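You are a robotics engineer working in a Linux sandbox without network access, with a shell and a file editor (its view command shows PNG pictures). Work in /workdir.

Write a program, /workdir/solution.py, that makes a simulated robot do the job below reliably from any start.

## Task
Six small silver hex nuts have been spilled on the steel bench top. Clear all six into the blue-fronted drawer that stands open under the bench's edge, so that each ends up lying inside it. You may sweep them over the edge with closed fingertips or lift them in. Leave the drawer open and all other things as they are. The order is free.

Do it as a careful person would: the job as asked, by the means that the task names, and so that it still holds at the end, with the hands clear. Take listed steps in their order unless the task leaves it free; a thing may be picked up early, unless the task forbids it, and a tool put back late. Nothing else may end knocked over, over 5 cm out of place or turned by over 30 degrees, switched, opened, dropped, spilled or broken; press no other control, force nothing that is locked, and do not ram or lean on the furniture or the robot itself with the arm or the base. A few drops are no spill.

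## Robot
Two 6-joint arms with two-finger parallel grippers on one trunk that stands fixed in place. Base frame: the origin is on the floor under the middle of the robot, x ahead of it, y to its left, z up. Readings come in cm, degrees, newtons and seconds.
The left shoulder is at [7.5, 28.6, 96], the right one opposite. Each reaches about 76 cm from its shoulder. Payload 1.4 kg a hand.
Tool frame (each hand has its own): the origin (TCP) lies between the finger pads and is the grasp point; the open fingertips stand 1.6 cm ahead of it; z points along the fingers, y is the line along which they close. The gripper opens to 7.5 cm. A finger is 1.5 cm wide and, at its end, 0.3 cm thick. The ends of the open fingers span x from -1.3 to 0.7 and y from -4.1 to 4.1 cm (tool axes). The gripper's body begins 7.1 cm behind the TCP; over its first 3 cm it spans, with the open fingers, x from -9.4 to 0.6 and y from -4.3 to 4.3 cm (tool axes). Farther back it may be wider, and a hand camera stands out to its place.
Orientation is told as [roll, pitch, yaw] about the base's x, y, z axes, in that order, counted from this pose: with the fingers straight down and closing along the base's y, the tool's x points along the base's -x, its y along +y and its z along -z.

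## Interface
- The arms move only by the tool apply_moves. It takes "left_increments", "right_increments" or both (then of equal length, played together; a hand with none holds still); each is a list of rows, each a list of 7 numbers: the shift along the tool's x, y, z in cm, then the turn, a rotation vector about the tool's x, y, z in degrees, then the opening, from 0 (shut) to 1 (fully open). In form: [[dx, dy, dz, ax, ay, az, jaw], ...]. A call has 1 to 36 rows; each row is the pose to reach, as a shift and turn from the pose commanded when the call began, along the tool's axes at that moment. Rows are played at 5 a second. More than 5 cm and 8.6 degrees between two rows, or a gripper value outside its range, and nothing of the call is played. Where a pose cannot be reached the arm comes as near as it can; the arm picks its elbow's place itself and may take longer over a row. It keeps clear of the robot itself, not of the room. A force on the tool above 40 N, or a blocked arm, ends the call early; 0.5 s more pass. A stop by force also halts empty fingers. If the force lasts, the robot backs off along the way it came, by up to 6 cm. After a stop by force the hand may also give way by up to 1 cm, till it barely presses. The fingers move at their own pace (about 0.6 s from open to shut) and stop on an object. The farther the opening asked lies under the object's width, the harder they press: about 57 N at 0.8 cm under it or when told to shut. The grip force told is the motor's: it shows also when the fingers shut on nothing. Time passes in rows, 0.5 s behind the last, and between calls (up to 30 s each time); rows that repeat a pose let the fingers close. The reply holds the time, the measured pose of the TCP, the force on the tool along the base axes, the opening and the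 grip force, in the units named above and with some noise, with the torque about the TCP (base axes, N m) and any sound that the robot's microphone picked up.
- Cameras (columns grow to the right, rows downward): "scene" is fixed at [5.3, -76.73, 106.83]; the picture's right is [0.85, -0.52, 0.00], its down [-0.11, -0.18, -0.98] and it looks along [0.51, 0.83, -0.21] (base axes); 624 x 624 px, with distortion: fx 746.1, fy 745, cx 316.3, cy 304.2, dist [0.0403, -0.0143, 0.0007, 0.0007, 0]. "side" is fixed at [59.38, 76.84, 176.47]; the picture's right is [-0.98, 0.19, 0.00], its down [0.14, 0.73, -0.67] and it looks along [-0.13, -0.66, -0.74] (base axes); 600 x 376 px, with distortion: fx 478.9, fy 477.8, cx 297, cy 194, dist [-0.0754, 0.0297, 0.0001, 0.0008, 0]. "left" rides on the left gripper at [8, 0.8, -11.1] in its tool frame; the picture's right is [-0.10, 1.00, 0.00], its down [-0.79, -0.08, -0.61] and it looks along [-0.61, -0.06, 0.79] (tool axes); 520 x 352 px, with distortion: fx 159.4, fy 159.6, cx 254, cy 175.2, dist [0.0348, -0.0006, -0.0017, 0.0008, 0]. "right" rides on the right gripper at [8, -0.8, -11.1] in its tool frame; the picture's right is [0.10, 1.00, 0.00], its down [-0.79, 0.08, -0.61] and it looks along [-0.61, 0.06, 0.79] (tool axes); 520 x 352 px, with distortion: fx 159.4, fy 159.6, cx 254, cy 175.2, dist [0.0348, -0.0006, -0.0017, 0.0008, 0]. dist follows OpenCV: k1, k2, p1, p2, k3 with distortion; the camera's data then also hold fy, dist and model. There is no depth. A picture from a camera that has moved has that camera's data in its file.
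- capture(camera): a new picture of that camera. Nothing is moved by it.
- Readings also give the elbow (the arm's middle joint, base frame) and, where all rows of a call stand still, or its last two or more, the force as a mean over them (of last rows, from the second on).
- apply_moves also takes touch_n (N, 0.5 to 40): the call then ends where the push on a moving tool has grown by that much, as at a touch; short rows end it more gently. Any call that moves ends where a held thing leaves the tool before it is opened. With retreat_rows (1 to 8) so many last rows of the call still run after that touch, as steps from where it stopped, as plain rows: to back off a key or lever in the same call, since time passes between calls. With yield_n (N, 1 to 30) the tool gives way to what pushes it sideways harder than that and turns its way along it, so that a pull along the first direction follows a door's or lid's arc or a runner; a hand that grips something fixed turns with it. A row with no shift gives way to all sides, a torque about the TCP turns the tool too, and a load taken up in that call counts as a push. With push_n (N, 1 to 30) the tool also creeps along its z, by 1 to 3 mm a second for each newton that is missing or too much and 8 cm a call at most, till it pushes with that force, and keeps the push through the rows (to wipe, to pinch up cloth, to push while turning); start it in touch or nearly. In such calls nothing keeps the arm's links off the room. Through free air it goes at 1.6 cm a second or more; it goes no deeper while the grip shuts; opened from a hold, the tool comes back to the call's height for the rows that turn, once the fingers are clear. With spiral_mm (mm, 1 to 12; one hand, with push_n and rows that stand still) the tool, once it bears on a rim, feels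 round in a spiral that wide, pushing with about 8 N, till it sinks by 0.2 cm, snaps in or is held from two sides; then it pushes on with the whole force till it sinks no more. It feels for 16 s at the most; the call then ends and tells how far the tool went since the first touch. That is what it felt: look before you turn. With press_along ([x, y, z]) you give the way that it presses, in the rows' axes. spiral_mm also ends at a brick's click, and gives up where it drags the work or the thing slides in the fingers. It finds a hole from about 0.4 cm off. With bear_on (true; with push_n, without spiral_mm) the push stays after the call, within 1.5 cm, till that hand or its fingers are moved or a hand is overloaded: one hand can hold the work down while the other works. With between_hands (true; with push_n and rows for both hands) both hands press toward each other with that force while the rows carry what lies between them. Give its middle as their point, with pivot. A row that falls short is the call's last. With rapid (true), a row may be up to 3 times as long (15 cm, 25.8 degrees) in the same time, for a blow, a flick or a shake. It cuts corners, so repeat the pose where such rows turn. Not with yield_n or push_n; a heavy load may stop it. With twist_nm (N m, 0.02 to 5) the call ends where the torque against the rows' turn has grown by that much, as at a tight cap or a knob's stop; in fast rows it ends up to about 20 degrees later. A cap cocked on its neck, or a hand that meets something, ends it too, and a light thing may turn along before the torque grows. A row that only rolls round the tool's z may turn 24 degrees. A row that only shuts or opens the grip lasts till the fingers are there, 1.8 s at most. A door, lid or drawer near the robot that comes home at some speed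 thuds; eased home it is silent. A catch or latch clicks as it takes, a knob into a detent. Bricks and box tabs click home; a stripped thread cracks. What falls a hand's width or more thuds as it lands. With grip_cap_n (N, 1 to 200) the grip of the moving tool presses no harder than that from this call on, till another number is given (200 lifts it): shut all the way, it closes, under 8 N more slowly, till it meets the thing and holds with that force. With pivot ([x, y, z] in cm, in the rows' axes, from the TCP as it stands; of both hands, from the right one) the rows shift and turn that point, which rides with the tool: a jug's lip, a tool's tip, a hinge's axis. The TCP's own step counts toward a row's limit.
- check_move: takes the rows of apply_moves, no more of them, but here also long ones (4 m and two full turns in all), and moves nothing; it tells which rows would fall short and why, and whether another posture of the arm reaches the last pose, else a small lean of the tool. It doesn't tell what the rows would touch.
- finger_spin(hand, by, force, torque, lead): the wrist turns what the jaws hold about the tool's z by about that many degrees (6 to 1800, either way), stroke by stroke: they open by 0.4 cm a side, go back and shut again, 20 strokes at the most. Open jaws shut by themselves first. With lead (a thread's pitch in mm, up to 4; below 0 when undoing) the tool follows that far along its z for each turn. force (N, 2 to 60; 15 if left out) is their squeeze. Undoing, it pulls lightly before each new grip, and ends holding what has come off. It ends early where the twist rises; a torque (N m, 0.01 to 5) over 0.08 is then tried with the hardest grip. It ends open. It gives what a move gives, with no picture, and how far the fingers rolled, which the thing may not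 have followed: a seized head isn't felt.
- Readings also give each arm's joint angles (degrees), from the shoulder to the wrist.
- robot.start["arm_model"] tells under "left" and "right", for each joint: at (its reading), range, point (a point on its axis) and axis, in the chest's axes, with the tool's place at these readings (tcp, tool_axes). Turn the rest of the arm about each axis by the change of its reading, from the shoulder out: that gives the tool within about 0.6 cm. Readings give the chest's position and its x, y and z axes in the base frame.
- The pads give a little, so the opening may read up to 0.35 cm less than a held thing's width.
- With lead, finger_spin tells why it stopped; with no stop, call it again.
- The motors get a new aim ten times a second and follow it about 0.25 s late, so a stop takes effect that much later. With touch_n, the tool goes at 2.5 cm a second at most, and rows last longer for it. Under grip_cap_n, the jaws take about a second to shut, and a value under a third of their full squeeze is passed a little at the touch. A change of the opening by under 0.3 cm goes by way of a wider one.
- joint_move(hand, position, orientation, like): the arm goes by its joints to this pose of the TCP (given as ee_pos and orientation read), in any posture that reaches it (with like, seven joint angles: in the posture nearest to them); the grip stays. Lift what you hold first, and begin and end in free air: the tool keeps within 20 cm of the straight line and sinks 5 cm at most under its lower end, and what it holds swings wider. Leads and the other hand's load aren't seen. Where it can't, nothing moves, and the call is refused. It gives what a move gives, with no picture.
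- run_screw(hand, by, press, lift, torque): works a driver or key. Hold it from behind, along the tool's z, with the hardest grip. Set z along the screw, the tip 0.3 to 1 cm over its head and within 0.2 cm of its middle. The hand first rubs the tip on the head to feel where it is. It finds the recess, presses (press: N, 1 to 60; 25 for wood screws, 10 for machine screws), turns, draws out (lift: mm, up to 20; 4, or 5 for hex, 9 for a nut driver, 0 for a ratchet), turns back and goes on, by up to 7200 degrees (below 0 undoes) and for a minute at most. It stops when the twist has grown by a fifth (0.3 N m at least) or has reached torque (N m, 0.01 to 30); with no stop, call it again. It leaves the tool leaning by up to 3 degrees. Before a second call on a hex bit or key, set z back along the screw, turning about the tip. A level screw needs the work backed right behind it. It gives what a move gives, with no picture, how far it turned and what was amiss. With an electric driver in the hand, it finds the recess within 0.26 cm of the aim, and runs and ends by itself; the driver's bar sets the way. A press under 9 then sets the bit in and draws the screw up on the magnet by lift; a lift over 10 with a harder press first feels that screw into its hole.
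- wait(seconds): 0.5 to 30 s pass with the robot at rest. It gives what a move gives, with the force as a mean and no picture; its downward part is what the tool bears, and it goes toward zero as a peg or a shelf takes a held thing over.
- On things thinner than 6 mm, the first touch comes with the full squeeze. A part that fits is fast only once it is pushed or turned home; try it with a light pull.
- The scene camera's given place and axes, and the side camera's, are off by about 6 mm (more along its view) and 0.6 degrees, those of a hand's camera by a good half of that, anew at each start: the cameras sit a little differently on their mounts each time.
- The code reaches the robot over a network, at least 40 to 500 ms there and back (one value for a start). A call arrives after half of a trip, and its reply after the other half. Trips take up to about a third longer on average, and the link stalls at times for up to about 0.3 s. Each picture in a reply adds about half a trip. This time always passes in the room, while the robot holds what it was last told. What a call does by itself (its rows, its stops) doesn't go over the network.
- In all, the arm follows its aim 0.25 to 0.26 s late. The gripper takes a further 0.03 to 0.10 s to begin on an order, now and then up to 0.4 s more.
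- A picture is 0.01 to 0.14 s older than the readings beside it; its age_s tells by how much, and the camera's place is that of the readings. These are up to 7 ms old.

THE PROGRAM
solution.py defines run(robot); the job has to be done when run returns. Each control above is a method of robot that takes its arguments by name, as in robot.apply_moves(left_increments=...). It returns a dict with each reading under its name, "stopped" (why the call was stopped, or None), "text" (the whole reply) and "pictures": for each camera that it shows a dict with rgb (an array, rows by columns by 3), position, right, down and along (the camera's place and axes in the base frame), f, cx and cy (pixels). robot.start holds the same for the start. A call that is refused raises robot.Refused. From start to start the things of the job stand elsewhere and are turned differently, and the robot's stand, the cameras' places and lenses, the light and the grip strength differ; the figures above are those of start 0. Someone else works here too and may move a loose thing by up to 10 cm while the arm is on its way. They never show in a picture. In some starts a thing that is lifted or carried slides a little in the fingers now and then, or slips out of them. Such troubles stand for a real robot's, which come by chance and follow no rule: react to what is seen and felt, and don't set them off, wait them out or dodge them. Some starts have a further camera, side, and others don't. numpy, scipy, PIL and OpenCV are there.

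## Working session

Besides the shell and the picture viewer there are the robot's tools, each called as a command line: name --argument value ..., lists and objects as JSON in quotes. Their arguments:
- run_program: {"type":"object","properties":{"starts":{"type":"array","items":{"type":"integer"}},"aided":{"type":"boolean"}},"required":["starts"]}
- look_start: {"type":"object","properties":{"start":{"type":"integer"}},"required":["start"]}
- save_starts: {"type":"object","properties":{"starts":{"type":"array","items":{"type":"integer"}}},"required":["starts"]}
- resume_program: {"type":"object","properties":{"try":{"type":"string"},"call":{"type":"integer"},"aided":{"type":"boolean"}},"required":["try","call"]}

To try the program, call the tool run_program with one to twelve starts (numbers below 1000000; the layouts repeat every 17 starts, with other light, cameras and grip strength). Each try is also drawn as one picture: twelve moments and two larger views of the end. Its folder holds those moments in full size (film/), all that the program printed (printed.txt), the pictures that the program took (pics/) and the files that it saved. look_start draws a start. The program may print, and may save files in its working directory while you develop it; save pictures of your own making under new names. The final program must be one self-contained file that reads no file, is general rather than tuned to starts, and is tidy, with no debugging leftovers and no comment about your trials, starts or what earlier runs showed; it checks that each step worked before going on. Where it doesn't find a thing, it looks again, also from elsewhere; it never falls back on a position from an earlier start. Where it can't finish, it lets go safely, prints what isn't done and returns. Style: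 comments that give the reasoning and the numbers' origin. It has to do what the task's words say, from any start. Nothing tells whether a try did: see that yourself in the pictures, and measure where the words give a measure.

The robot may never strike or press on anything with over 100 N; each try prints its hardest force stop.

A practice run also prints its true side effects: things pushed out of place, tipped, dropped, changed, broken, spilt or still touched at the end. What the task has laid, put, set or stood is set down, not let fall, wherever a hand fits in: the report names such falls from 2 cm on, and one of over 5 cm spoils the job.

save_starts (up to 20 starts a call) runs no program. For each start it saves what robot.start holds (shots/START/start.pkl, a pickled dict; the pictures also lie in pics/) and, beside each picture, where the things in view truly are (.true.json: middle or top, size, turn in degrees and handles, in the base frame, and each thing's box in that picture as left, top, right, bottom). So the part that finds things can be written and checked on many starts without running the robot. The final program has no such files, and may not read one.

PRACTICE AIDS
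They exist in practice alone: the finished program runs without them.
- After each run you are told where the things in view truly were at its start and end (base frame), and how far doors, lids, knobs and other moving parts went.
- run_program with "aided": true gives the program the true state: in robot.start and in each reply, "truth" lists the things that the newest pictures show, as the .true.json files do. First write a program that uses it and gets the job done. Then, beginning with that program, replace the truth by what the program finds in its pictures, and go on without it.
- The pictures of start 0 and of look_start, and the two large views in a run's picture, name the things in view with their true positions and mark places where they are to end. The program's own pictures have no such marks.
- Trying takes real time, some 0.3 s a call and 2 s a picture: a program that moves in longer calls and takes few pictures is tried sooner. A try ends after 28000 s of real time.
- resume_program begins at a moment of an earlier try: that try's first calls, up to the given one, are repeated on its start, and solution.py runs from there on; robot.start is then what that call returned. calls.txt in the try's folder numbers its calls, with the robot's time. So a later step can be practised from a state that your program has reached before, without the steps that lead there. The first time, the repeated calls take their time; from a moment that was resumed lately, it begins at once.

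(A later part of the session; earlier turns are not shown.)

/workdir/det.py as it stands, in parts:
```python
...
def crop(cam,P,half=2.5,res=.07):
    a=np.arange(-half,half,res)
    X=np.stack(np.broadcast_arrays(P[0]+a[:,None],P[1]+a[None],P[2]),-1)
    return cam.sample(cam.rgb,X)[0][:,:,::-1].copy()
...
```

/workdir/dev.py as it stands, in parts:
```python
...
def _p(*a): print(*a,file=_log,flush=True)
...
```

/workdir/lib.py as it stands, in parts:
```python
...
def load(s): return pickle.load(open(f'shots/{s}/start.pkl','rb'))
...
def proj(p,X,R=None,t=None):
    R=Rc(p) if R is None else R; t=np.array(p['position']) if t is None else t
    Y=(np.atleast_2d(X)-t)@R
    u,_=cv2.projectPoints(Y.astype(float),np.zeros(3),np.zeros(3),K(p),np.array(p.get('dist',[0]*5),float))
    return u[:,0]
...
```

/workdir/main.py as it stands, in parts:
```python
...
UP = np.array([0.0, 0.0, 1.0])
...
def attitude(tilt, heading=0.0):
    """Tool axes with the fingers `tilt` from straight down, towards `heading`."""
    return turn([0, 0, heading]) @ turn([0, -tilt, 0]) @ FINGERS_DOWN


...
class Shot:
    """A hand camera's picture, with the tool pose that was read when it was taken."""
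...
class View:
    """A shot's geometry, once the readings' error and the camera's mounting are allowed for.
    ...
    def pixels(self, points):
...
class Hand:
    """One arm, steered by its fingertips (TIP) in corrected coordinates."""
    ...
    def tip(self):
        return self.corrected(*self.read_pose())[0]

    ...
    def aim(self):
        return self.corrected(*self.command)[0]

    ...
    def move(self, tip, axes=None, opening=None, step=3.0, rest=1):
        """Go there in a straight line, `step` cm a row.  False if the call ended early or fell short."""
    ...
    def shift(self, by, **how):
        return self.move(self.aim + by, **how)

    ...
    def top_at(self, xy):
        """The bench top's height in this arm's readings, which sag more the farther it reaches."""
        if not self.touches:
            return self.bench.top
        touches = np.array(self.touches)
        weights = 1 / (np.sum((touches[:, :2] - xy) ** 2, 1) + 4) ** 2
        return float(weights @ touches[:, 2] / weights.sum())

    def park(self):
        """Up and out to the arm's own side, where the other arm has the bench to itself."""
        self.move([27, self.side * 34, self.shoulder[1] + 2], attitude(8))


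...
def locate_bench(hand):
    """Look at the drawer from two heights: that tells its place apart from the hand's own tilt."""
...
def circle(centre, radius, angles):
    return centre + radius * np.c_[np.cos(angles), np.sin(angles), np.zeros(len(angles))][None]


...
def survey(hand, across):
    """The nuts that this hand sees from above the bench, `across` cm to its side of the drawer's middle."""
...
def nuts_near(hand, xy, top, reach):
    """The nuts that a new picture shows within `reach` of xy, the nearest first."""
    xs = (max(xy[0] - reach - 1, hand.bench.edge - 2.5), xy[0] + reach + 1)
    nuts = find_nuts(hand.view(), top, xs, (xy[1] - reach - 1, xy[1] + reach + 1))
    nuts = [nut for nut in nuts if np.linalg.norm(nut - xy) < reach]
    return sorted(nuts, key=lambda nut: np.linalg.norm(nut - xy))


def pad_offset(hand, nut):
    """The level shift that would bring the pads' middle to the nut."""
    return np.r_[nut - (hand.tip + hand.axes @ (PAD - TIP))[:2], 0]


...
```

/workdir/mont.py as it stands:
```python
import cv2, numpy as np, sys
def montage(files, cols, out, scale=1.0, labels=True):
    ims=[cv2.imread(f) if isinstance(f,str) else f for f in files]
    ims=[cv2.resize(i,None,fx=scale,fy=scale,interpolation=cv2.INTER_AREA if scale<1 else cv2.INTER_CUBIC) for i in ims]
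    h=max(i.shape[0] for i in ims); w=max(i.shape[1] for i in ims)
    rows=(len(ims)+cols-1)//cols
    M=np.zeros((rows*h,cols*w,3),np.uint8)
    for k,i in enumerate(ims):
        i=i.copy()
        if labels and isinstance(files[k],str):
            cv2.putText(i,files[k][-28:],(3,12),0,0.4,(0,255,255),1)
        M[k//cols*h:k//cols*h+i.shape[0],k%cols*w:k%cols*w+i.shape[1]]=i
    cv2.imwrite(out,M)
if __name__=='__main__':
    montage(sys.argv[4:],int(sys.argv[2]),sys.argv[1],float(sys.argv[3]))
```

```bash
cd /workdir && grep -v '   mv' runs/006_start0/dev.txt | cut -c1-200; echo; grep -v '   mv' runs/006_start12/dev.txt | cut -c1-200
```

```text
BENCH left [39.26 27.42 -3.76 82.66] [-2.55 -1.98  1.13]
MOUNT left [-0.91 -0.12  0.82] [0. 0. 0.]
MOUNT left None [0. 0. 0.]
NEAR 12 left top 82.66 2 (array([46.66,  6.24]), 'off', array([-0.68, -0.44]))
FELT 22 left [46.51  6.24 81.6 ] rel top -1.06 []
NEAR 23 left top 81.60 1 (array([47.36,  5.84]), 'off', array([0.68, 0.08]))
FELT 30 left [47.6   5.66 81.63] rel top -1.03 []
NEAR 31 left top 81.63 1 (array([47.36,  5.94]), 'off', array([-0.6 ,  0.13]))
FELT 39 left [47.39  5.88 81.62] rel top -1.04 []
NEAR 40 left top 81.62 1 (array([47.36,  5.84]), 'off', array([-0.26, -0.04]))
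PICKED 42 left w 1.51 tip [46.9   6.1  84.21] [([46.7, 5.4, 84.9], 2)]
GAP 46 left [-2.14 -0.77  0.32 -0.9   0.    1.14]
FELT 55 left [35.15  8.2  67.49] rel top -15.18 [([35.7, 7.5, 67.0], 66.3)]
NEAR 61 left top 81.62 1 (array([51.96, 10.14]), 'off', array([0.05, 0.61]))
FELT 69 left [51.87 10.29 81.59] rel top -1.07 []
NEAR 70 left top 81.59 1 (array([51.76, 10.04]), 'off', array([-0.25, -0.27]))
PICKED 72 left w 1.51 tip [51.35 10.57 84.09] [([51.3, 10.0, 84.8], 2)]
GAP 76 left [-1.64 -0.62 -0.61 -0.97  0.    1.26]
FELT 85 left [35.08  5.66 67.65] rel top -15.02 [([35.6, 4.8, 67.0], 66.3)]
BENCH right [39.84 27.94 -3.38 82.  ] [-2.25  1.3  -3.86]
MOUNT right [-0.13 -0.19 -0.08] [0. 0. 0.]
MOUNT right None [0. 0. 0.]
NEAR 100 right top 82.00 2 (array([ 54.74, -15.78]), 'off', array([-0.48,  0.81]))
FELT 106 right [ 54.53 -15.79  82.95] rel top 0.95 []
NEAR 107 right top 82.95 1 (array([ 53.34, -15.78]), 'off', array([-1.38,  0.33]))
FELT 115 right [ 53.41 -15.69  82.94] rel top 0.94 []
NEAR 116 right top 82.94 1 (array([ 53.34, -15.78]), 'off', array([-0.33, -0.06]))
FELT 124 right [ 53.42 -15.72  82.94] rel top 0.94 []
NEAR 125 right top 82.94 1 (array([ 53.34, -15.88]), 'off', array([-0.36, -0.13]))
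FELT 132 right [ 53.46 -15.81  83.01] rel top 1.01 []
NEAR 133 right top 83.01 2 (array([ 53.34, -15.88]), 'off', array([-0.37, -0.03]))
pick TROUBLE 137 the fingers did not keep the nut
NEAR 140 right top 83.36 3 (array([56.94, -9.18]), 'off', array([-1.54,  1.14]))
FELT 148 right [56.99 -9.04 83.24] rel top 1.24 []
NEAR 149 right top 83.24 1 (array([56.44, -8.88]), 'off', array([-0.65,  0.35]))
FELT 157 right [56.53 -8.79 83.2 ] rel top 1.20 []
NEAR 158 right top 83.20 1 (array([56.44, -8.78]), 'off', array([-0.28,  0.05]))
PICKED 160 right w 1.72 tip [56.06 -9.09 85.6 ] [([56.1, -9.9, 84.7], 2)]
sight_gap TROUBLE 164 the gap is not where it was
   !! 166 None ['heard: thud']
NEAR 167 right top 83.31 2 (array([ 63.44, -27.38]), 'off', array([-3.53,  1.31]))
NEAR 169 right top 83.32 2 (array([ 63.64, -26.88]), 'off', array([0.25, 0.62]))
FELT 177 right [ 63.52 -26.81  83.35] rel top 1.35 []
NEAR 178 right top 83.35 1 (array([ 62.54, -26.58]), 'off', array([-1.09,  0.28]))
FELT 186 right [ 62.63 -26.52  83.33] rel top 1.33 []
NEAR 187 right top 83.33 1 (array([ 62.74, -26.58]), 'off', array([-0.01, -0.06]))
PICKED 189 right w 1.51 tip [ 62.02 -26.6   85.47] [([62.7, -26.8, 84.5], 2)]
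   !! 190 stopped in row 9 (right hand): the held thing left the tool; the commanded pose is now the measured one []
NEAR 193 right top 83.29 1 (array([ 64.64, -14.58]), 'off', array([-2.35,  1.02]))
FELT 200 right [ 64.98 -14.61  83.61] rel top 1.61 [([55.6, -25.7, 82.8], 81.6)]
NEAR 201 right top 83.61 1 (array([ 62.64, -14.38]), 'off', array([-2.29,  0.76]))
FELT 209 right [ 62.9  -14.16  83.62] rel top 1.62 [([55.6, -25.7, 82.8], 81.6)]
NEAR 210 right top 83.62 1 (array([ 62.94, -14.28]), 'off', array([-0.05, -0.12]))
pick TROUBLE 212 the fingers did not keep the nut

BENCH left [34.72 22.83  0.26 82.08] [ 0.31  0.47 -3.58]
MOUNT left [-0.24 -0.38  0.24] [0. 0. 0.]
MOUNT left None [0. 0. 0.]
NEAR 12 left top 82.08 1 (array([42.72,  1.86]), 'off', array([ 5.4 , -2.48]))
NEAR 14 left top 82.08 4 (array([42.52,  1.86]), 'off', array([-0.33, -0.18]))
FELT 21 left [42.28  2.01 82.38] rel top 0.31 []
NEAR 22 left top 82.38 1 (array([42.22,  2.16]), 'off', array([-0.39,  0.08]))
FELT 30 left [42.06  2.18 82.37] rel top 0.29 []
NEAR 31 left top 82.37 1 (array([42.22,  2.26]), 'off', array([-0.17,  0.16]))
PICKED 33 left w 1.66 tip [41.6   2.44 84.96] [([41.9, 2.7, 84.9], 2)]
GAP 37 left [ 1.08  0.51 -5.15  0.1   0.    0.12]
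   !! 45 stopped in row 3 (left hand): the force on the tool passed its limit at 40 N (the readings are from after the stop); the commanded pose is now the measured one []
   !! 47 None ['heard: thud']
NEAR 48 left top 82.37 1 (array([52.72,  9.16]), 'off', array([-0.85, -0.09]))
FELT 56 left [52.57  9.25 82.36] rel top 0.28 []
NEAR 57 left top 82.36 1 (array([52.52,  9.36]), 'off', array([-0.28,  0.08]))
PICKED 59 left w 1.52 tip [52.07  9.36 84.73] [([52.1, 9.7, 84.7], 2)]
GAP 63 left [ 0.75  0.52 -4.6   0.17  0.    0.21]
FELT 72 left [31.18  9.73 67.05] rel top -15.02 [([31.3, 9.9, 67.1], 66.2)]
BENCH right [34.71 23.45  0.97 81.59] [-3.96  0.56 -0.58]
MOUNT right [ 0.01 -0.16 -0.23] [0. 0. 0.]
MOUNT right None [0. 0. 0.]
NEAR 87 right top 81.59 3 (array([43.81, -4.43]), 'off', array([0.38, 1.37]))
FELT 92 right [43.7  -4.49 82.92] rel top 1.33 []
NEAR 93 right top 82.92 2 (array([42.51, -5.43]), 'off', array([-1.77, -0.15]))
FELT 101 right [42.49 -5.44 82.86] rel top 1.27 []
NEAR 102 right top 82.86 1 (array([42.41, -5.53]), 'off', array([-0.37, -0.03]))
FELT 110 right [42.25 -5.65 82.86] rel top 1.27 []
NEAR 111 right top 82.86 1 (array([42.51, -5.63]), 'off', array([-0.03, -0.12]))
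PICKED 113 right w 1.52 tip [41.78 -6.06 85.36] [([42.2, -6.7, 84.8], 2)]
GAP 117 right [-4.74 -0.06  0.45  0.17  0.   -0.58]
FELT 125 right [30.72 -4.51 66.81] rel top -14.78 [([31.2, -5.3, 67.0], 66.3)]
NEAR 131 right top 82.86 3 (array([48.41, -3.53]), 'off', array([-1.44,  0.47]))
FELT 138 right [48.39 -3.63 83.  ] rel top 1.41 []
NEAR 139 right top 83.00 1 (array([47.81, -3.43]), 'off', array([-0.63,  0.47]))
FELT 147 right [47.87 -3.33 82.95] rel top 1.36 []
NEAR 148 right top 82.95 1 (array([47.71, -3.33]), 'off', array([-0.38,  0.08]))
FELT 156 right [47.64 -3.39 82.93] rel top 1.34 []
NEAR 157 right top 82.93 1 (array([47.81, -3.33]), 'off', array([-0.08, -0.04]))
PICKED 159 right w 1.66 tip [47.3  -3.74 85.21] [([47.8, -4.4, 84.6], 2)]
GAP 163 right [-3.37 -0.02 -0.84  0.31  0.   -0.5 ]
FELT 171 right [30.78 -2.05 66.91] rel top -14.68 [([31.1, -2.9, 67.0], 66.3)]
NEAR 177 right top 82.90 1 (array([ 50.31, -14.43]), 'off', array([-1.64,  0.61]))
FELT 184 right [ 50.43 -14.47  83.01] rel top 1.42 []
NEAR 185 right top 83.01 1 (array([ 49.61, -14.23]), 'off', array([-0.91,  0.48]))
FELT 193 right [ 49.65 -14.21  82.94] rel top 1.35 []
NEAR 194 right top 82.94 1 (array([ 49.71, -14.03]), 'off', array([-0.1 ,  0.15]))
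PICKED 196 right w 1.66 tip [ 49.22 -14.59  85.39] [([49.6, -15.0, 84.8], 2)]
GAP 200 right [-4.35 -0.13  0.13  0.3   0.   -0.6 ]
FELT 208 right [30.84  0.48 66.93] rel top -14.66 [([31.2, -0.4, 67.0], 66.4)]
NEAR 214 right top 82.92 1 (array([60.11, -7.33]), 'off', array([-2.01,  0.66]))
FELT 221 right [60.13 -7.37 83.44] rel top 1.85 []
NEAR 222 right top 83.44 1 (array([58.41, -7.63]), 'off', array([-1.8 ,  0.39]))
FELT 230 right [58.32 -7.7  83.38] rel top 1.79 []
NEAR 231 right top 83.38 1 (array([58.61, -7.33]), 'off', array([0.3 , 0.23]))
FELT 239 right [58.57 -7.24 83.39] rel top 1.80 []
NEAR 240 right top 83.39 1 (array([58.51, -7.43]), 'off', array([-0.23, -0.16]))
PICKED 242 right w 1.52 tip [58.03 -7.48 85.59] [([58.7, -7.9, 84.5], 3)]
sight_gap TROUBLE 246 the gap is not where it was
```

View /workdir/runs/006_start12/film.png

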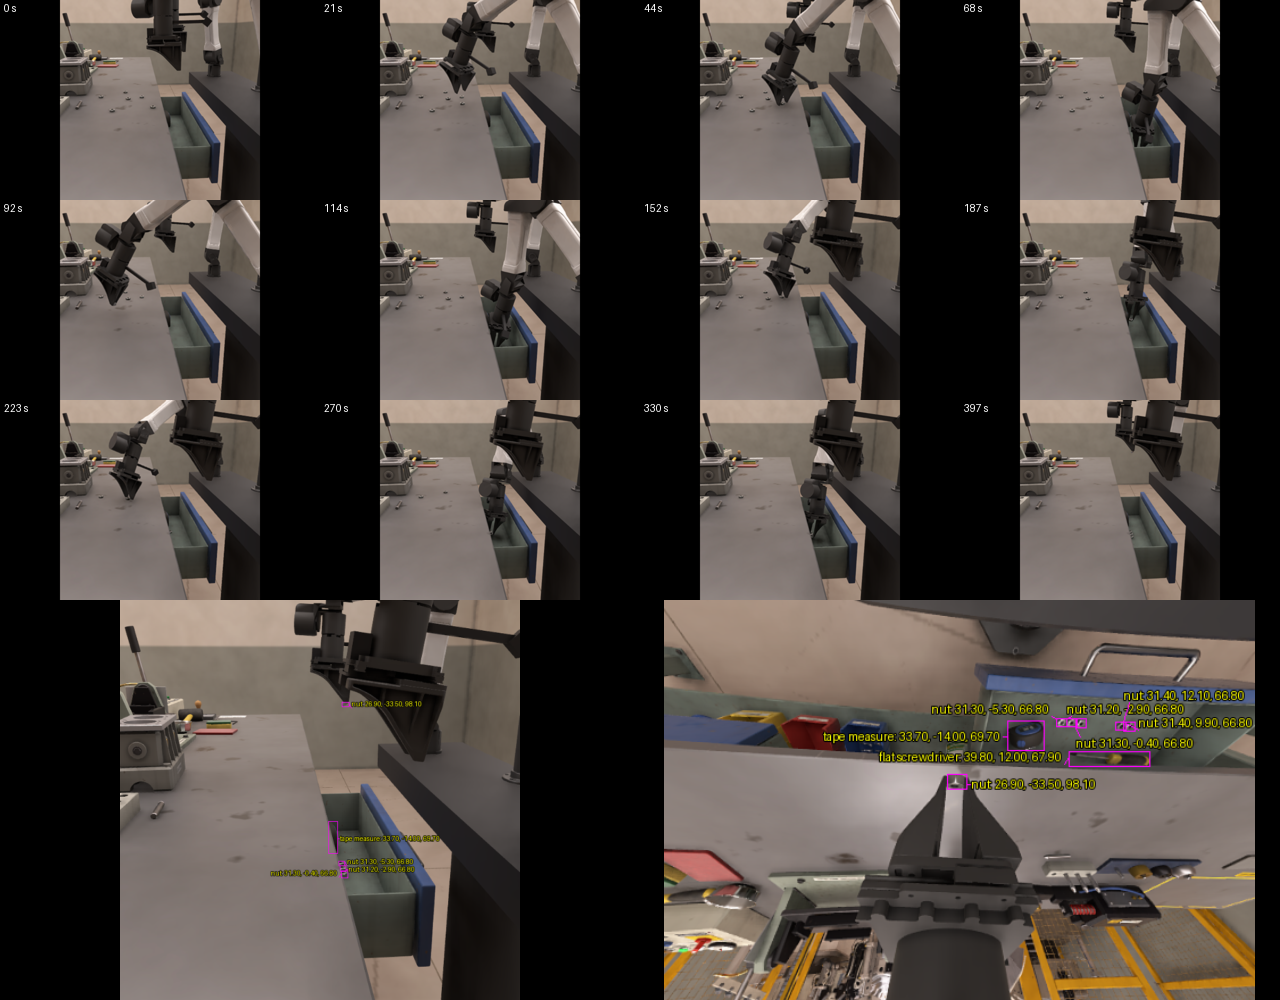

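```bash
cd /workdir && awk '$2>=33 && $2<=75' runs/006_start12/dev.txt | grep -v NEAR| cut -c1-170; ls runs/006_start12/pics | head -80 | tr '\n' ' '
```

```text
   mv 33 l 49.6 aim [41.98  2.25 85.87] lag [-0.37  0.19 -0.91] F [-0.1, 0.1, -2.4] w 1.66
PICKED 33 left w 1.66 tip [41.6   2.44 84.96] [([41.9, 2.7, 84.9], 2)]
   mv 34 l 52.4 aim [36.72 12.26 85.58] lag [ 0.05 -0.02 -0.27] F [1.5, -1.8, -0.4] w 1.66
   mv 35 l 54.3 aim [29.63 12.26 85.08] lag [-0.02  0.04 -0.19] F [2.6, -1.2, -0.2] w 1.66
   mv 36 l 56.3 aim [30.13 12.26 78.08] lag [-0.08 -0.19  0.29] F [-0.5, 0.7, 1.9] w 1.66
GAP 37 left [ 1.08  0.51 -5.15  0.1   0.    0.12]
   mv 38 l 58.9 aim [30.13 12.26 72.48] lag [ 0.13 -0.19  0.2 ] F [-0.4, -0.5, 1.7] w 1.66
   mv 39 l 60.9 aim [30.49 12.26 68.28] lag [-0.27  0.07  0.11] F [-1.5, 0.8, 1.7] w 1.66
   mv 40 l 62.4 aim [30.49 12.26 67.78] lag [-0.33  0.11  0.15] F [-2.4, -0.4, 1.9] w 1.63
   mv 41 l 63.8 aim [30.49 12.26 67.28] lag [-0.28  0.19  0.21] F [-1.4, 1.2, 2.4] w 1.63
   mv 42 l 65.2 aim [30.49 12.26 66.78] lag [-0.23  0.16  0.17] F [-2.1, 0.8, 3.1] w 1.63
   mv 43 l 66.7 aim [30.49 12.26 66.28] lag [-0.22  0.15  0.63] F [-2.8, 1.9, 10.3] w 1.63
   mv 44 l 68.2 aim [30.49 12.26 65.78] lag [-0.17  0.12  1.1 ] F [-4.8, 2.8, 16.8] w 1.63
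   !! 45 stopped in row 3 (left hand): the force on the tool passed its limit at 40 N (the readings are from after the stop); the commanded pose is now the measured one [
   mv 45 l 69.4 aim [30.49 12.31 66.87] lag [0. 0. 0.] F [-0.3, -0.4, 1.1] w 1.7
   mv 46 l 72.0 aim [30.49 12.31 88.08] lag [-0.1   0.22 -0.5 ] F [0.7, 0.5, -1.3] w 1.66
   !! 47 None ['heard: thud']
   mv 47 l 75.2 aim [53.42  9.06 86.87] lag [-0.06 -0.08  0.28] F [-5.4, 1.3, 1.0] w 4.48
   mv 49 l 77.8 aim [52.61  9.32 83.57] lag [ 0.16 -0.2   0.57] F [-0.7, 0.6, 1.7] w 4.48
   mv 50 l 79.2 aim [52.39  9.44 83.07] lag [ 0.13 -0.16  0.44] F [0.5, 0.2, 2.0] w 4.48
   mv 51 l 80.6 aim [52.39  9.44 82.57] lag [ 0.22 -0.14  0.65] F [-0.3, -0.3, 1.5] w 4.48
   mv 52 l 82.1 aim [52.39  9.44 82.07] lag [ 0.11 -0.12  0.51] F [0.2, -0.7, 2.0] w 4.48
   mv 53 l 83.5 aim [52.39  9.44 81.57] lag [ 0.18 -0.17  0.81] F [-1.5, 0.8, 3.2] w 4.48
   mv 54 l 84.9 aim [52.39  9.44 81.07] lag [ 0.18 -0.22  1.29] F [1.3, -0.6, 6.6] w 4.48
   mv 55 l 86.3 aim [52.39  9.44 80.57] lag [ 0.19 -0.2   1.75] F [-0.6, 0.5, 8.7] w 4.48
   mv 56 l 87.7 aim [52.39  9.44 81.37] lag [ 0.18 -0.19  0.99] F [-2.1, 1.5, 3.9] w 4.48
FELT 56 left [52.57  9.25 82.36] rel top 0.28 []
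   mv 58 l 90.2 aim [52.39  9.44 81.37] lag [ 0.18 -0.5   0.97] F [-2.9, 1.6, 2.2] w 1.52
   mv 59 l 92.4 aim [52.39  9.44 85.86] lag [-0.32 -0.08 -1.12] F [-1.7, 0.1, -2.9] w 1.52
PICKED 59 left w 1.52 tip [52.07  9.36 84.73] [([52.1, 9.7, 84.7], 2)]
   mv 60 l 95.7 aim [36.72  9.76 85.58] lag [ 0.16  0.14 -0.27] F [0.0, 1.1, -1.2] w 1.52
   mv 61 l 97.5 aim [29.63  9.76 85.08] lag [ 0.03  0.02 -0.15] F [3.5, -2.8, 0.0] w 1.52
   mv 62 l 99.5 aim [30.13  9.76 78.08] lag [ 0.01 -0.26  0.23] F [-0.7, 0.0, 1.8] w 1.52
GAP 63 left [ 0.75  0.52 -4.6   0.17  0.    0.21]
   mv 64 l 101.9 aim [30.13  9.76 72.48] lag [-0.   -0.25  0.18] F [0.2, 0.4, 1.8] w 1.52
   mv 65 l 103.9 aim [30.63  9.76 68.28] lag [-0.35  0.12  0.06] F [-2.4, 1.0, 2.1] w 1.52
   mv 66 l 105.3 aim [30.63  9.76 67.78] lag [-0.27  0.15  0.11] F [-1.6, 0.3, 2.3] w 1.52
   mv 67 l 106.7 aim [30.63  9.76 67.28] lag [-0.3   0.14  0.1 ] F [-1.4, 1.0, 2.2] w 1.52
   mv 68 l 108.1 aim [30.63  9.76 66.78] lag [-0.25  0.11  0.31] F [-3.3, 2.1, 7.0] w 1.52
   mv 69 l 109.5 aim [30.63  9.76 66.28] lag [-0.22  0.1   0.78] F [-4.4, 4.1, 12.4] w 1.52
   mv 70 l 111.0 aim [30.63  9.76 65.78] lag [-0.07  0.07  1.23] F [-6.0, 4.7, 20.8] w 1.52
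   mv 71 l 112.3 aim [30.63  9.76 65.28] lag [ 0.48 -0.01  1.71] F [-6.1, 4.7, 23.8] w 1.52
   mv 72 l 113.8 aim [30.63  9.76 66.08] lag [ 0.55 -0.03  0.98] F [-4.0, 1.6, 13.7] w 1.52
FELT 72 left [31.18  9.73 67.05] rel top -15.02 [([31.3, 9.9, 67.1], 66.2)]
   mv 74 l 116.2 aim [30.63  9.76 66.08] lag [ 0.94 -0.13  1.02] F [-2.2, 0.8, 12.4] w 3.18
   mv 75 l 118.4 aim [30.13  9.76 72.48] lag [ 0.13  0.08 -0.32] F [1.0, -0.8, -2.2] w 3.22
000_left.json 000_left.png 000_right.json 000_right.png 000_scene.json 000_scene.png 000_side.json 000_side.png 005_left.json 005_left.png 008_left.json 008_left.png 010_left.json 010_left.png 013_left.json 013_left.png 015_left.json 015_left.png 017_left.json 017_left.png 028_left.json 028_left.png 039_left.json 039_left.png 047_left.json 047_left.png 061_left.json 061_left.png 072_left.json 072_left.png 080_left.json 080_left.png 092_scene.json 092_scene.png 100_right.json 100_right.png 102_right.json 102_right.png 104_right.json 104_right.png 107_right.json 107_right.png 109_right.json 109_right.png 116_right.json 116_right.png 127_right.json 127_right.png 137_right.json 137_right.png 144_right.json 144_right.png 155_scene.json 155_scene.png 160_right.json 160_right.png 169_right.json 169_right.png 179_right.json 179_right.png 189_right.json 189_right.png 196_right.json 196_right.png 206_scene.json 206_scene.png 211_right.json 211_right.png 220_right.json 220_right.png 230_right.json 230_right.png 237_right.json 237_right.png 246_scene.json 246_scene.png 251_right.json 251_right.png 260_right.json 260_right.png 
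```

```bash
cd /workdir && cat > crop.py <<'E'
import pickle,sys,numpy as np,cv2
from mont import montage
run=sys.argv[1]; ns=[int(a) for a in sys.argv[2].split(',')]
S=pickle.load(open(f'runs/{run}/shots.pkl','rb'))
ims=[]
for s in S:
    if s['n'] in ns:
        im=s['pic']['rgb'][:,:,::-1]
        cx,cy=int(s['pic']['cx']),int(s['pic']['cy'])
        c=cv2.resize(im[cy-55:cy+25,cx-50:cx+50],None,fx=4,fy=4,interpolation=cv2.INTER_CUBIC)
        cv2.putText(c,f"{s['n']} {s['hand']}",(3,14),0,0.5,(0,255,255),1)
        ims.append(c)
montage(ims,int(sys.argv[3]) if len(sys.argv)>3 else 4,'v/crop.png')
E
python3 crop.py 006_start0 40,70,107,133,158,187,210,164; awk '$2>=133 && $2<=138' runs/006_start0/dev.txt | cut -c1-170;  awk '$2>=186 && $2<=192' runs/006_start0/dev.txt | cut -c1-170; awk '$2>=209' runs/006_start0/dev.txt | grep mv| cut -c1-170
```

```text
NEAR 133 right top 83.01 2 (array([ 53.34, -15.88]), 'off', array([-0.37, -0.03]))
   mv 134 r 227.4 aim [ 53.16 -15.9   85.51] lag [-0.38 -0.13 -1.14] F [0.7, 0.3, -2.3] w 4.5
   mv 135 r 229.3 aim [ 52.82 -16.02  83.71] lag [-0.08 -0.03 -0.35] F [3.5, 0.9, 0.9] w 4.5
   mv 136 r 231.5 aim [ 52.82 -16.02  83.71] lag [ 0.04  0.02 -0.25] F [4.3, 0.9, 0.0] w 0.0
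   mv 137 r 233.5 aim [ 52.82 -16.02  86.51] lag [-0.32 -0.06 -1.05] F [-4.2, -1.5, -2.2] w 0.0
   mv 138 r 234.8 aim [ 52.82 -16.02  88.  ] lag [-0.15 -0.04 -1.01] F [-0.6, 0.3, -1.5] w 0.0
   mv 186 r 314.5 aim [ 62.32 -26.36  82.35] lag [ 0.31 -0.16  0.98] F [-1.6, -0.3, 3.4] w 4.52
FELT 186 right [ 62.63 -26.52  83.33] rel top 1.33 []
NEAR 187 right top 83.33 1 (array([ 62.74, -26.58]), 'off', array([-0.01, -0.06]))
   mv 188 r 317.4 aim [ 62.32 -26.36  82.35] lag [ 0.3  -0.25  0.86] F [-4.8, 0.0, 1.3] w 1.51
   mv 189 r 319.7 aim [ 62.32 -26.36  86.83] lag [-0.3  -0.23 -1.36] F [-1.1, 0.1, -1.8] w 1.51
PICKED 189 right w 1.51 tip [ 62.02 -26.6   85.47] [([62.7, -26.8, 84.5], 2)]
   !! 190 stopped in row 9 (right hand): the held thing left the tool; the commanded pose is now the measured one []
   mv 190 r 322.3 aim [ 53.27 -17.61  85.75] lag [0. 0. 0.] F [-0.3, 0.7, 0.1] w 0.0
   mv 191 r 323.6 aim [ 53.27 -17.61  88.  ] lag [-0.2  -0.08 -1.26] F [-0.3, 0.9, -1.9] w 0.0
   mv 192 r 326.0 aim [ 66.94 -14.98  87.79] lag [ 0.17 -0.04  0.57] F [-8.9, -0.7, -1.6] w 4.55
   mv 209 r 353.1 aim [ 62.26 -13.99  82.61] lag [ 0.64 -0.17  1.01] F [0.2, 0.2, 2.4] w 4.52
   mv 211 r 356.1 aim [ 62.26 -13.99  82.61] lag [ 0.72 -0.21  1.06] F [-0.7, 0.0, 2.7] w 0.0
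   mv 212 r 358.4 aim [ 62.26 -13.99  87.12] lag [ 0.09 -0.38 -1.15] F [0.4, -0.1, -1.6] w 0.0
   mv 213 r 359.8 aim [ 62.26 -13.99  88.  ] lag [ 0.01 -0.4  -1.27] F [0.2, 0.4, -2.7] w 0.0
   mv 214 r 363.7 aim [ 27. -34.  98.] lag [ 0.31  0.16 -0.09] F [3.5, 0.2, 1.3] w 0.0
```

View /workdir/v/crop.png

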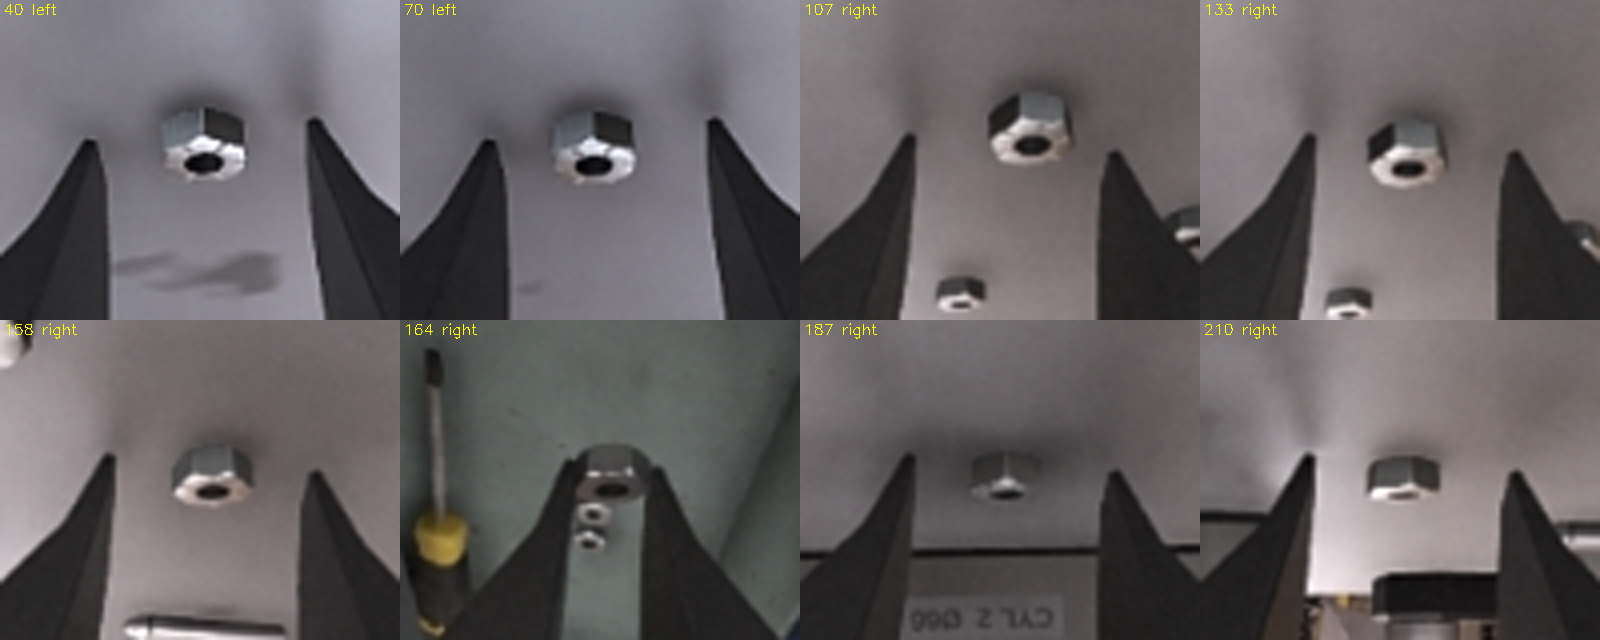

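```bash
cd /workdir && cat > exp1.py <<'E'

def _run(robot):
    hands = [Hand(robot, "left"), Hand(robot, "right")]
    for hand in hands: hand.park()
    hand=hands[1]
    locate_bench(hand)
    nuts=survey(hand,10)
    far=max(nuts,key=lambda n:n[0]); mid=min(nuts,key=lambda n:np.linalg.norm(n-[50,-14]))
    for nut,tilts in((mid,(10,25,40)),(far,(30,37,45))):
        for tilt in tilts:
            o=nut-hand.column
            axes=attitude(tilt,np.degrees(np.arctan2(o[1],o[0])))
            top=hand.top_at(nut)
            _p('TRIAL',tilt,nut)
            hand.move(np.r_[nut,top+8],axes,4.5)
            hand.move(np.r_[nut,top+6],axes,4.5)
            nut=nuts_near(hand,nut,top,5)[0]
            for h in (4.5,3,1.8):
                hand.move(np.r_[(hand.aim+pad_offset(hand,nut))[:2],top+h],step=0.8)
                nut=nuts_near(hand,nut,top,5)[0]
            hs=[hand.tip[2]]
            for k in range(20):
                hand.shift(-0.4*UP,step=0.2); hs.append(hand.tip[2])
                nuts_near(hand,nut,hand.tip[2],8)
                if hand.tip[2]-hand.aim[2]>1.7 and hs[-3]-hs[-1]<0.25: break
            robot.capture(camera='scene')
            hand.shift(0.8*UP,step=0.4)
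            nuts_near(hand,nut,hand.tip[2],8)
            robot.capture(camera='scene')
            hand.touches.append(hand.tip)
            hand.shift(6*UP)
E
cat main.py dev.py exp1.py > solution.py; python3 - <<'E'
from lib import *
s=load(12); print(s['arm_model']['right']['range']); p=s['pictures']['scene']; print(p['position'],p['along'],p['f'])
E
```

```text
[[-148.0, 173.0], [-88.0, 118.0], [0.0, 0.0], [2.0, 175.0], [-88.0, 88.0], [2.0, 178.0], [-118.0, 118.0]]
[ 41.36  84.84 108.31] [-0.07 -0.96 -0.27] 723.7
```

run_program --starts '[12]' --aided true

```text
start 12: the program crashed; ended at 107 s after 103 calls; force stops 0; side effects: none; picture: runs/007_start12/film.png
truly, at the start (base frame, cm): nut middle [48.2, -4.1, 82.4], turned 133.0 degrees; nut middle [59.4, -7.7, 82.4], turned 88.0 degrees; nut middle [42.8, -6.2, 82.4], turned -153.0 degrees; nut middle [50.0, -14.5, 82.4], turned -23.0 degrees; nut middle [52.7, 9.6, 82.4], turned -27.0 degrees; nut middle [38.8, 7.2, 82.4], turned 103.0 degrees; left bench drawer middle [35.6, 0.0, 70.0], slid to 16.0 (shut 0.0, open 38.0); flat screwdriver middle [39.0, 12.0, 67.9], turned -93.0 degrees; tape measure middle [33.0, -14.0, 69.7], turned -70.0 degrees; locating pin middle [65.4, 2.5, 82.6], turned -176.0 degrees; locating pin middle [71.0, 14.1, 86.8], turned -90.0 degrees; locating pin middle [71.0, 10.4, 86.8], turned -90.0 degrees; locating pin middle [71.0, 6.6, 86.8], turned -90.0 degrees; pin block middle [71.0, 8.5, 83.7], turned -90.0 degrees
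truly, at the end (base frame, cm): nut middle [48.2, -4.1, 82.4], turned 133.0 degrees; nut middle [59.4, -7.7, 82.4], turned 88.0 degrees; nut middle [42.8, -6.2, 82.4], turned -153.0 degrees; nut middle [50.0, -14.5, 82.4], turned -23.0 degrees; nut middle [52.7, 9.6, 82.4], turned -27.0 degrees; nut middle [38.8, 7.2, 82.4], turned 103.0 degrees; locating pin middle [65.4, 2.5, 82.6], turned -176.0 degrees; engine block middle [73.0, -21.0, 89.0], turned -86.0 degrees; locating pin middle [71.0, 6.6, 86.8], turned -90.0 degrees; pin block middle [71.0, 8.5, 83.7], turned -90.0 degrees; locating pin middle [71.0, 10.4, 86.8], turned -90.0 degrees; locating pin middle [71.0, 14.1, 86.8], turned -90.0 degrees; left bench drawer middle [35.6, 0.0, 70.0], slid to 16.0 (shut 0.0, open 38.0); tape measure middle [33.0, -14.0, 69.7], turned -70.0 degrees; 58 mm flat hem roller middle [90.1, 3.0, 86.8], turned -90.0 degrees; knurled spindle nut middle [90.1, 3.0, 88.9], turned -90.0 degrees
truly, parts that move: left bench drawer slides from 0 (shut) to 380 (open) mm: 160 at the start, 160 to 160 on the way, 160 at the end
Traceback (most recent call last):
  File "solution.py", line 655, in run
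    try: _run(_R(robot))
         ~~~~^^^^^^^^^^^
  File "solution.py", line 673, in _run
    nut=nuts_near(hand,nut,top,5)[0]
        ~~~~~~~~~~~~~~~~~~~~~~~~~^^^
IndexError: list index out of range
```

```bash
cd /workdir && grep -E 'TRIAL|NEAR|MOUNT' runs/007_start12/dev.txt | sed 's/array//g' | cut -c1-170; python3 - <<'E'
import pickle,cv2
S=pickle.load(open('/workdir/runs/007_start12/shots.pkl','rb'))
cv2.imwrite('/workdir/v/a.png',cv2.resize(S[-1]['pic']['rgb'][:,:,::-1],None,fx=2,fy=2,interpolation=cv2.INTER_CUBIC))
E
```

```text
MOUNT right [ 0.04 -0.14 -0.27] [0. 0. 0.]
MOUNT right None [0. 0. 0.]
TRIAL 10 [ 51.86 -14.58]
NEAR 13 right top 81.62 1 (([ 50.96, -14.08]), 'off', ([-0.84,  0.74]))
NEAR 15 right top 81.62 1 (([ 50.76, -13.68]), 'off', ([-0.25,  0.78]))
NEAR 17 right top 81.62 1 (([ 50.66, -13.68]), 'off', ([-0.02, -0.09]))
NEAR 19 right top 81.62 1 (([ 50.66, -13.68]), 'off', ([-0.03, -0.17]))
NEAR 21 right top 82.71 1 (([ 49.86, -14.08]), 'off', ([-0.98, -0.31]))
NEAR 23 right top 82.47 1 (([ 50.06, -13.98]), 'off', ([-0.71, -0.25]))
NEAR 25 right top 82.45 1 (([ 50.06, -13.98]), 'off', ([-0.72, -0.27]))
NEAR 27 right top 82.42 1 (([ 50.06, -13.98]), 'off', ([-0.72, -0.26]))
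NEAR 29 right top 82.40 1 (([ 49.96, -13.98]), 'off', ([-0.8 , -0.22]))
NEAR 31 right top 82.38 1 (([ 50.06, -13.98]), 'off', ([-0.71, -0.25]))
NEAR 33 right top 82.31 1 (([ 50.06, -13.98]), 'off', ([-0.69, -0.26]))
NEAR 35 right top 82.30 1 (([ 50.06, -13.98]), 'off', ([-0.7 , -0.25]))
NEAR 38 right top 82.35 1 (([ 49.96, -13.98]), 'off', ([-0.78, -0.24]))
TRIAL 25 [ 50.66 -13.68]
NEAR 43 right top 82.35 1 (([ 50.86, -14.18]), 'off', ([-0.27, -0.63]))
NEAR 45 right top 82.35 1 (([ 50.76, -14.08]), 'off', ([-0.07,  0.06]))
NEAR 47 right top 82.35 1 (([ 50.66, -13.98]), 'off', ([-0.23,  0.21]))
NEAR 49 right top 82.35 1 (([ 50.56, -13.98]), 'off', ([-0.16,  0.14]))
NEAR 51 right top 84.45 3 (([ 48.06, -15.08]), 'off', ([-2.91, -0.06]))
NEAR 53 right top 84.08 2 (([ 48.46, -14.88]), 'off', ([-2.42, -0.01]))
NEAR 55 right top 83.64 1 (([ 48.86, -14.68]), 'off', ([-2.06,  0.03]))
NEAR 57 right top 83.15 1 (([ 49.46, -14.38]), 'off', ([-1.47,  0.09]))
NEAR 59 right top 82.86 1 (([ 49.76, -14.18]), 'off', ([-1.  ,  0.15]))
NEAR 61 right top 82.84 1 (([ 49.76, -14.18]), 'off', ([-1.01,  0.17]))
NEAR 63 right top 82.81 1 (([ 49.76, -14.18]), 'off', ([-1.06,  0.2 ]))
NEAR 65 right top 82.79 1 (([ 49.76, -14.18]), 'off', ([-1.07,  0.19]))
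NEAR 68 right top 82.84 1 (([ 49.76, -14.18]), 'off', ([-1.06,  0.18]))
TRIAL 40 [ 50.56 -13.98]
NEAR 73 right top 82.61 1 (([ 51.06, -14.08]), 'off', ([ 0.07, -0.1 ]))
NEAR 75 right top 82.61 1 (([ 50.96, -13.88]), 'off', ([-0.  ,  0.05]))
NEAR 77 right top 82.61 1 (([ 50.96, -13.78]), 'off', ([-0.04,  0.1 ]))
NEAR 79 right top 82.61 1 (([ 50.96, -13.58]), 'off', ([0.08, 0.23]))
NEAR 81 right top 84.62 2 (([ 46.66, -15.58]), 'off', ([-4.64, -0.2 ]))
NEAR 83 right top 84.18 2 (([ 47.46, -15.28]), 'off', ([-3.81, -0.18]))
NEAR 85 right top 83.75 1 (([ 48.16, -14.88]), 'off', ([-2.99, -0.06]))
NEAR 87 right top 83.36 1 (([ 49.06, -14.38]), 'off', ([-1.91,  0.06]))
NEAR 89 right top 83.27 1 (([ 49.26, -14.38]), 'off', ([-1.75,  0.04]))
NEAR 91 right top 83.22 1 (([ 49.26, -14.38]), 'off', ([-1.75,  0.04]))
NEAR 93 right top 83.19 1 (([ 49.16, -14.38]), 'off', ([-1.86,  0.09]))
NEAR 95 right top 83.16 1 (([ 49.16, -14.38]), 'off', ([-1.87,  0.09]))
NEAR 98 right top 83.23 1 (([ 49.16, -14.38]), 'off', ([-1.87,  0.06]))
TRIAL 30 [62.16 -7.18]
NEAR 103 right top 82.82 0 []
```

View /workdir/v/a.png

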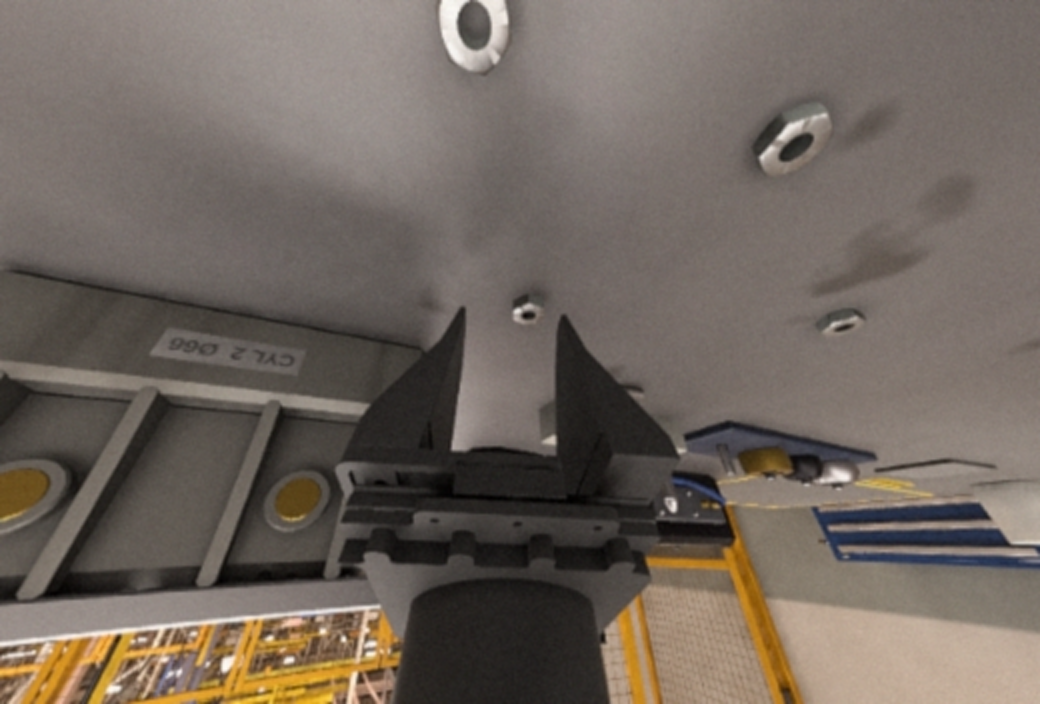

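```bash
cd /workdir && tail -9 runs/007_start12/dev.txt | cut -c1-220; ls runs/007_start12/pics | grep scene.png; python3 - <<'E'
from lib import *
from mont import montage
s=load(12); p=s['pictures']['scene']
u=proj(p,[50,-14.5,82.4])[0].astype(int)
ims=[]
for f in sorted(glob.glob('runs/007_start12/pics/*scene.png'))[1:]:
    im=cv2.imread(f)[u[1]-75:u[1]+20,u[0]-60:u[0]+125]
    ims.append(cv2.resize(im,None,fx=4,fy=4,interpolation=cv2.INTER_CUBIC))
montage(ims,2,'v/a.png')
E
```

```text
   mv 97 r 101.0 aim [ 50.57 -13.93  82.01] lag [0.26 0.09 1.22] F [-5.9, -1.2, 7.3] w 4.48
NEAR 98 right top 83.23 1 (array([ 49.16, -14.38]), 'off', array([-1.87,  0.06]))
   mv 100 r 103.4 aim [ 50.57 -13.93  88.01] lag [-0.25 -0.12 -0.67] F [-1.2, -1.0, -1.7] w 4.51
TRIAL 30 [62.16 -7.18]
   !! 101 None ["right hand out of reach, approached as far as the arm can: row 5 (row 5: the arm can't take that pose from this posture; short by 0.8 cm and 1.0 degrees)"]
   mv 101 r 105.5 aim [61.8  -7.61 92.15] lag [0. 0. 0.] F [-6.1, -2.2, -0.5] w 4.51
   !! 102 None ["right hand out of reach, approached as far as the arm can: row 1 (row 1: the arm can't take that pose from this posture; short by 0.9 cm and 1.0 degrees)"]
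   mv 102 r 106.6 aim [61.44 -7.56 89.92] lag [0. 0. 0.] F [-3.4, -1.4, -2.3] w 4.51
NEAR 103 right top 82.82 0 []
000_scene.png
043_scene.png
046_scene.png
077_scene.png
080_scene.png
111_scene.png
114_scene.png
```

View /workdir/v/a.png

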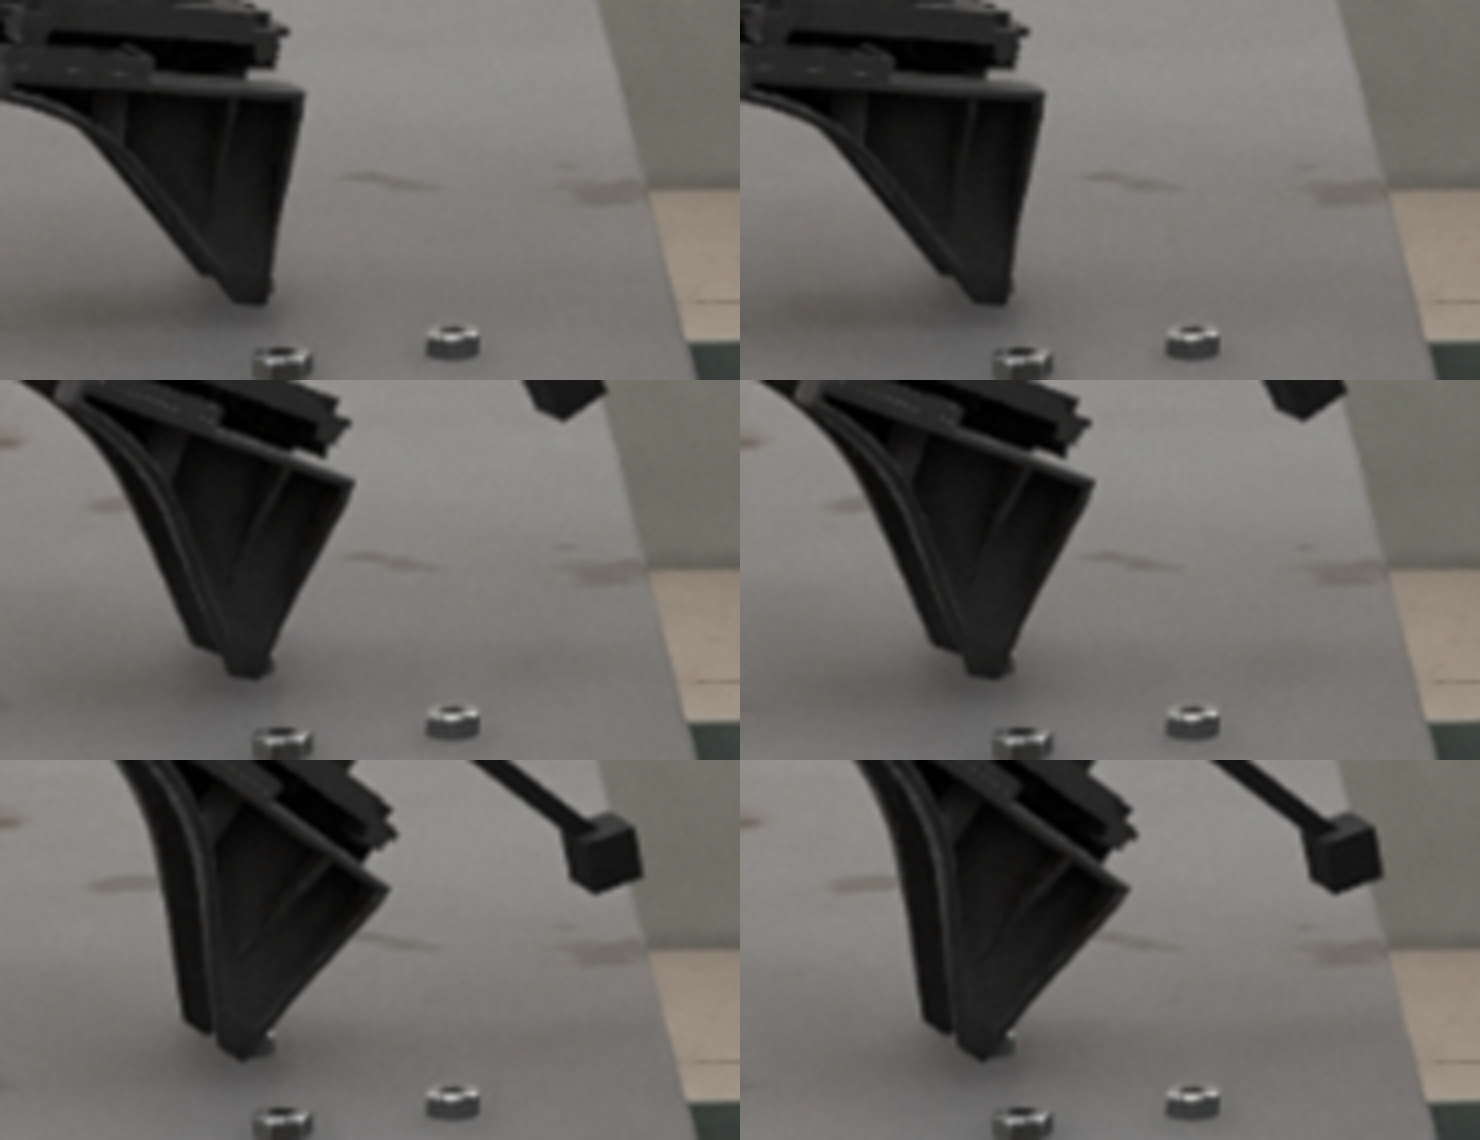

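```bash
cd /workdir && cat > ov.py <<'E'
import pickle,sys,numpy as np,cv2
from mont import montage
import main as M
ims=[]
for a in sys.argv[2:]:
  run,ns=a.split(':'); ns=[int(n) for n in ns.split(',')]
  for s in pickle.load(open(f'runs/{run}/shots.pkl','rb')):
    if s['n'] in ns:
        sh=M.Shot(s['pic'],s['tcp'],s['axes']); v=M.View(sh,np.zeros(6),s['mount'])
        im=s['pic']['rgb'][:,:,::-1]
        cx,cy=int(s['pic']['cx']),int(s['pic']['cy']); o=np.array([cx-50,cy-45]); K=5
        c=cv2.resize(im[o[1]:o[1]+60,o[0]:o[0]+104],None,fx=K,fy=K,interpolation=cv2.INTER_CUBIC)
        def mark(p,col): cv2.drawMarker(c,tuple(int(round(x)) for x in (p-o+0.5)*K-0.5),col,0,9,1)
        h=s['width']/2+0.1
        for p in v.pixels(sh.tcp+(M.TIP+[[0,-h,0],[0,h,0],[0,0,0]])@sh.axes.T): mark(p,(0,0,255))
        v=M.View(sh,s['error'],s['mount'])
        for f in s['finds']:
            for n in f['nuts']:
                for z,col in((0.8,(0,255,0)),(0,(255,128,0))):
                    mark(v.pixels(np.r_[n[:2],f['top']+z]),col)
                    P=v.pixels(M.circle(np.r_[n[:2],f['top']+z],0.87,np.radians(np.arange(0,360,20)))[0])
                    for p in P: cv2.circle(c,tuple(int(round(x)) for x in (p-o+0.5)*K-0.5),1,col,-1)
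        cv2.putText(c,f"{run} {s['n']} {s['hand']}",(3,14),0,0.5,(0,255,255),1)
        ims.append(c)
montage(ims,int(sys.argv[1]),'v/a.png')
E
python3 ov.py 3 007_start12:38,68,98 006_start0:40,158,210 006_start12:31,57,240
```

```text
(no output)
```

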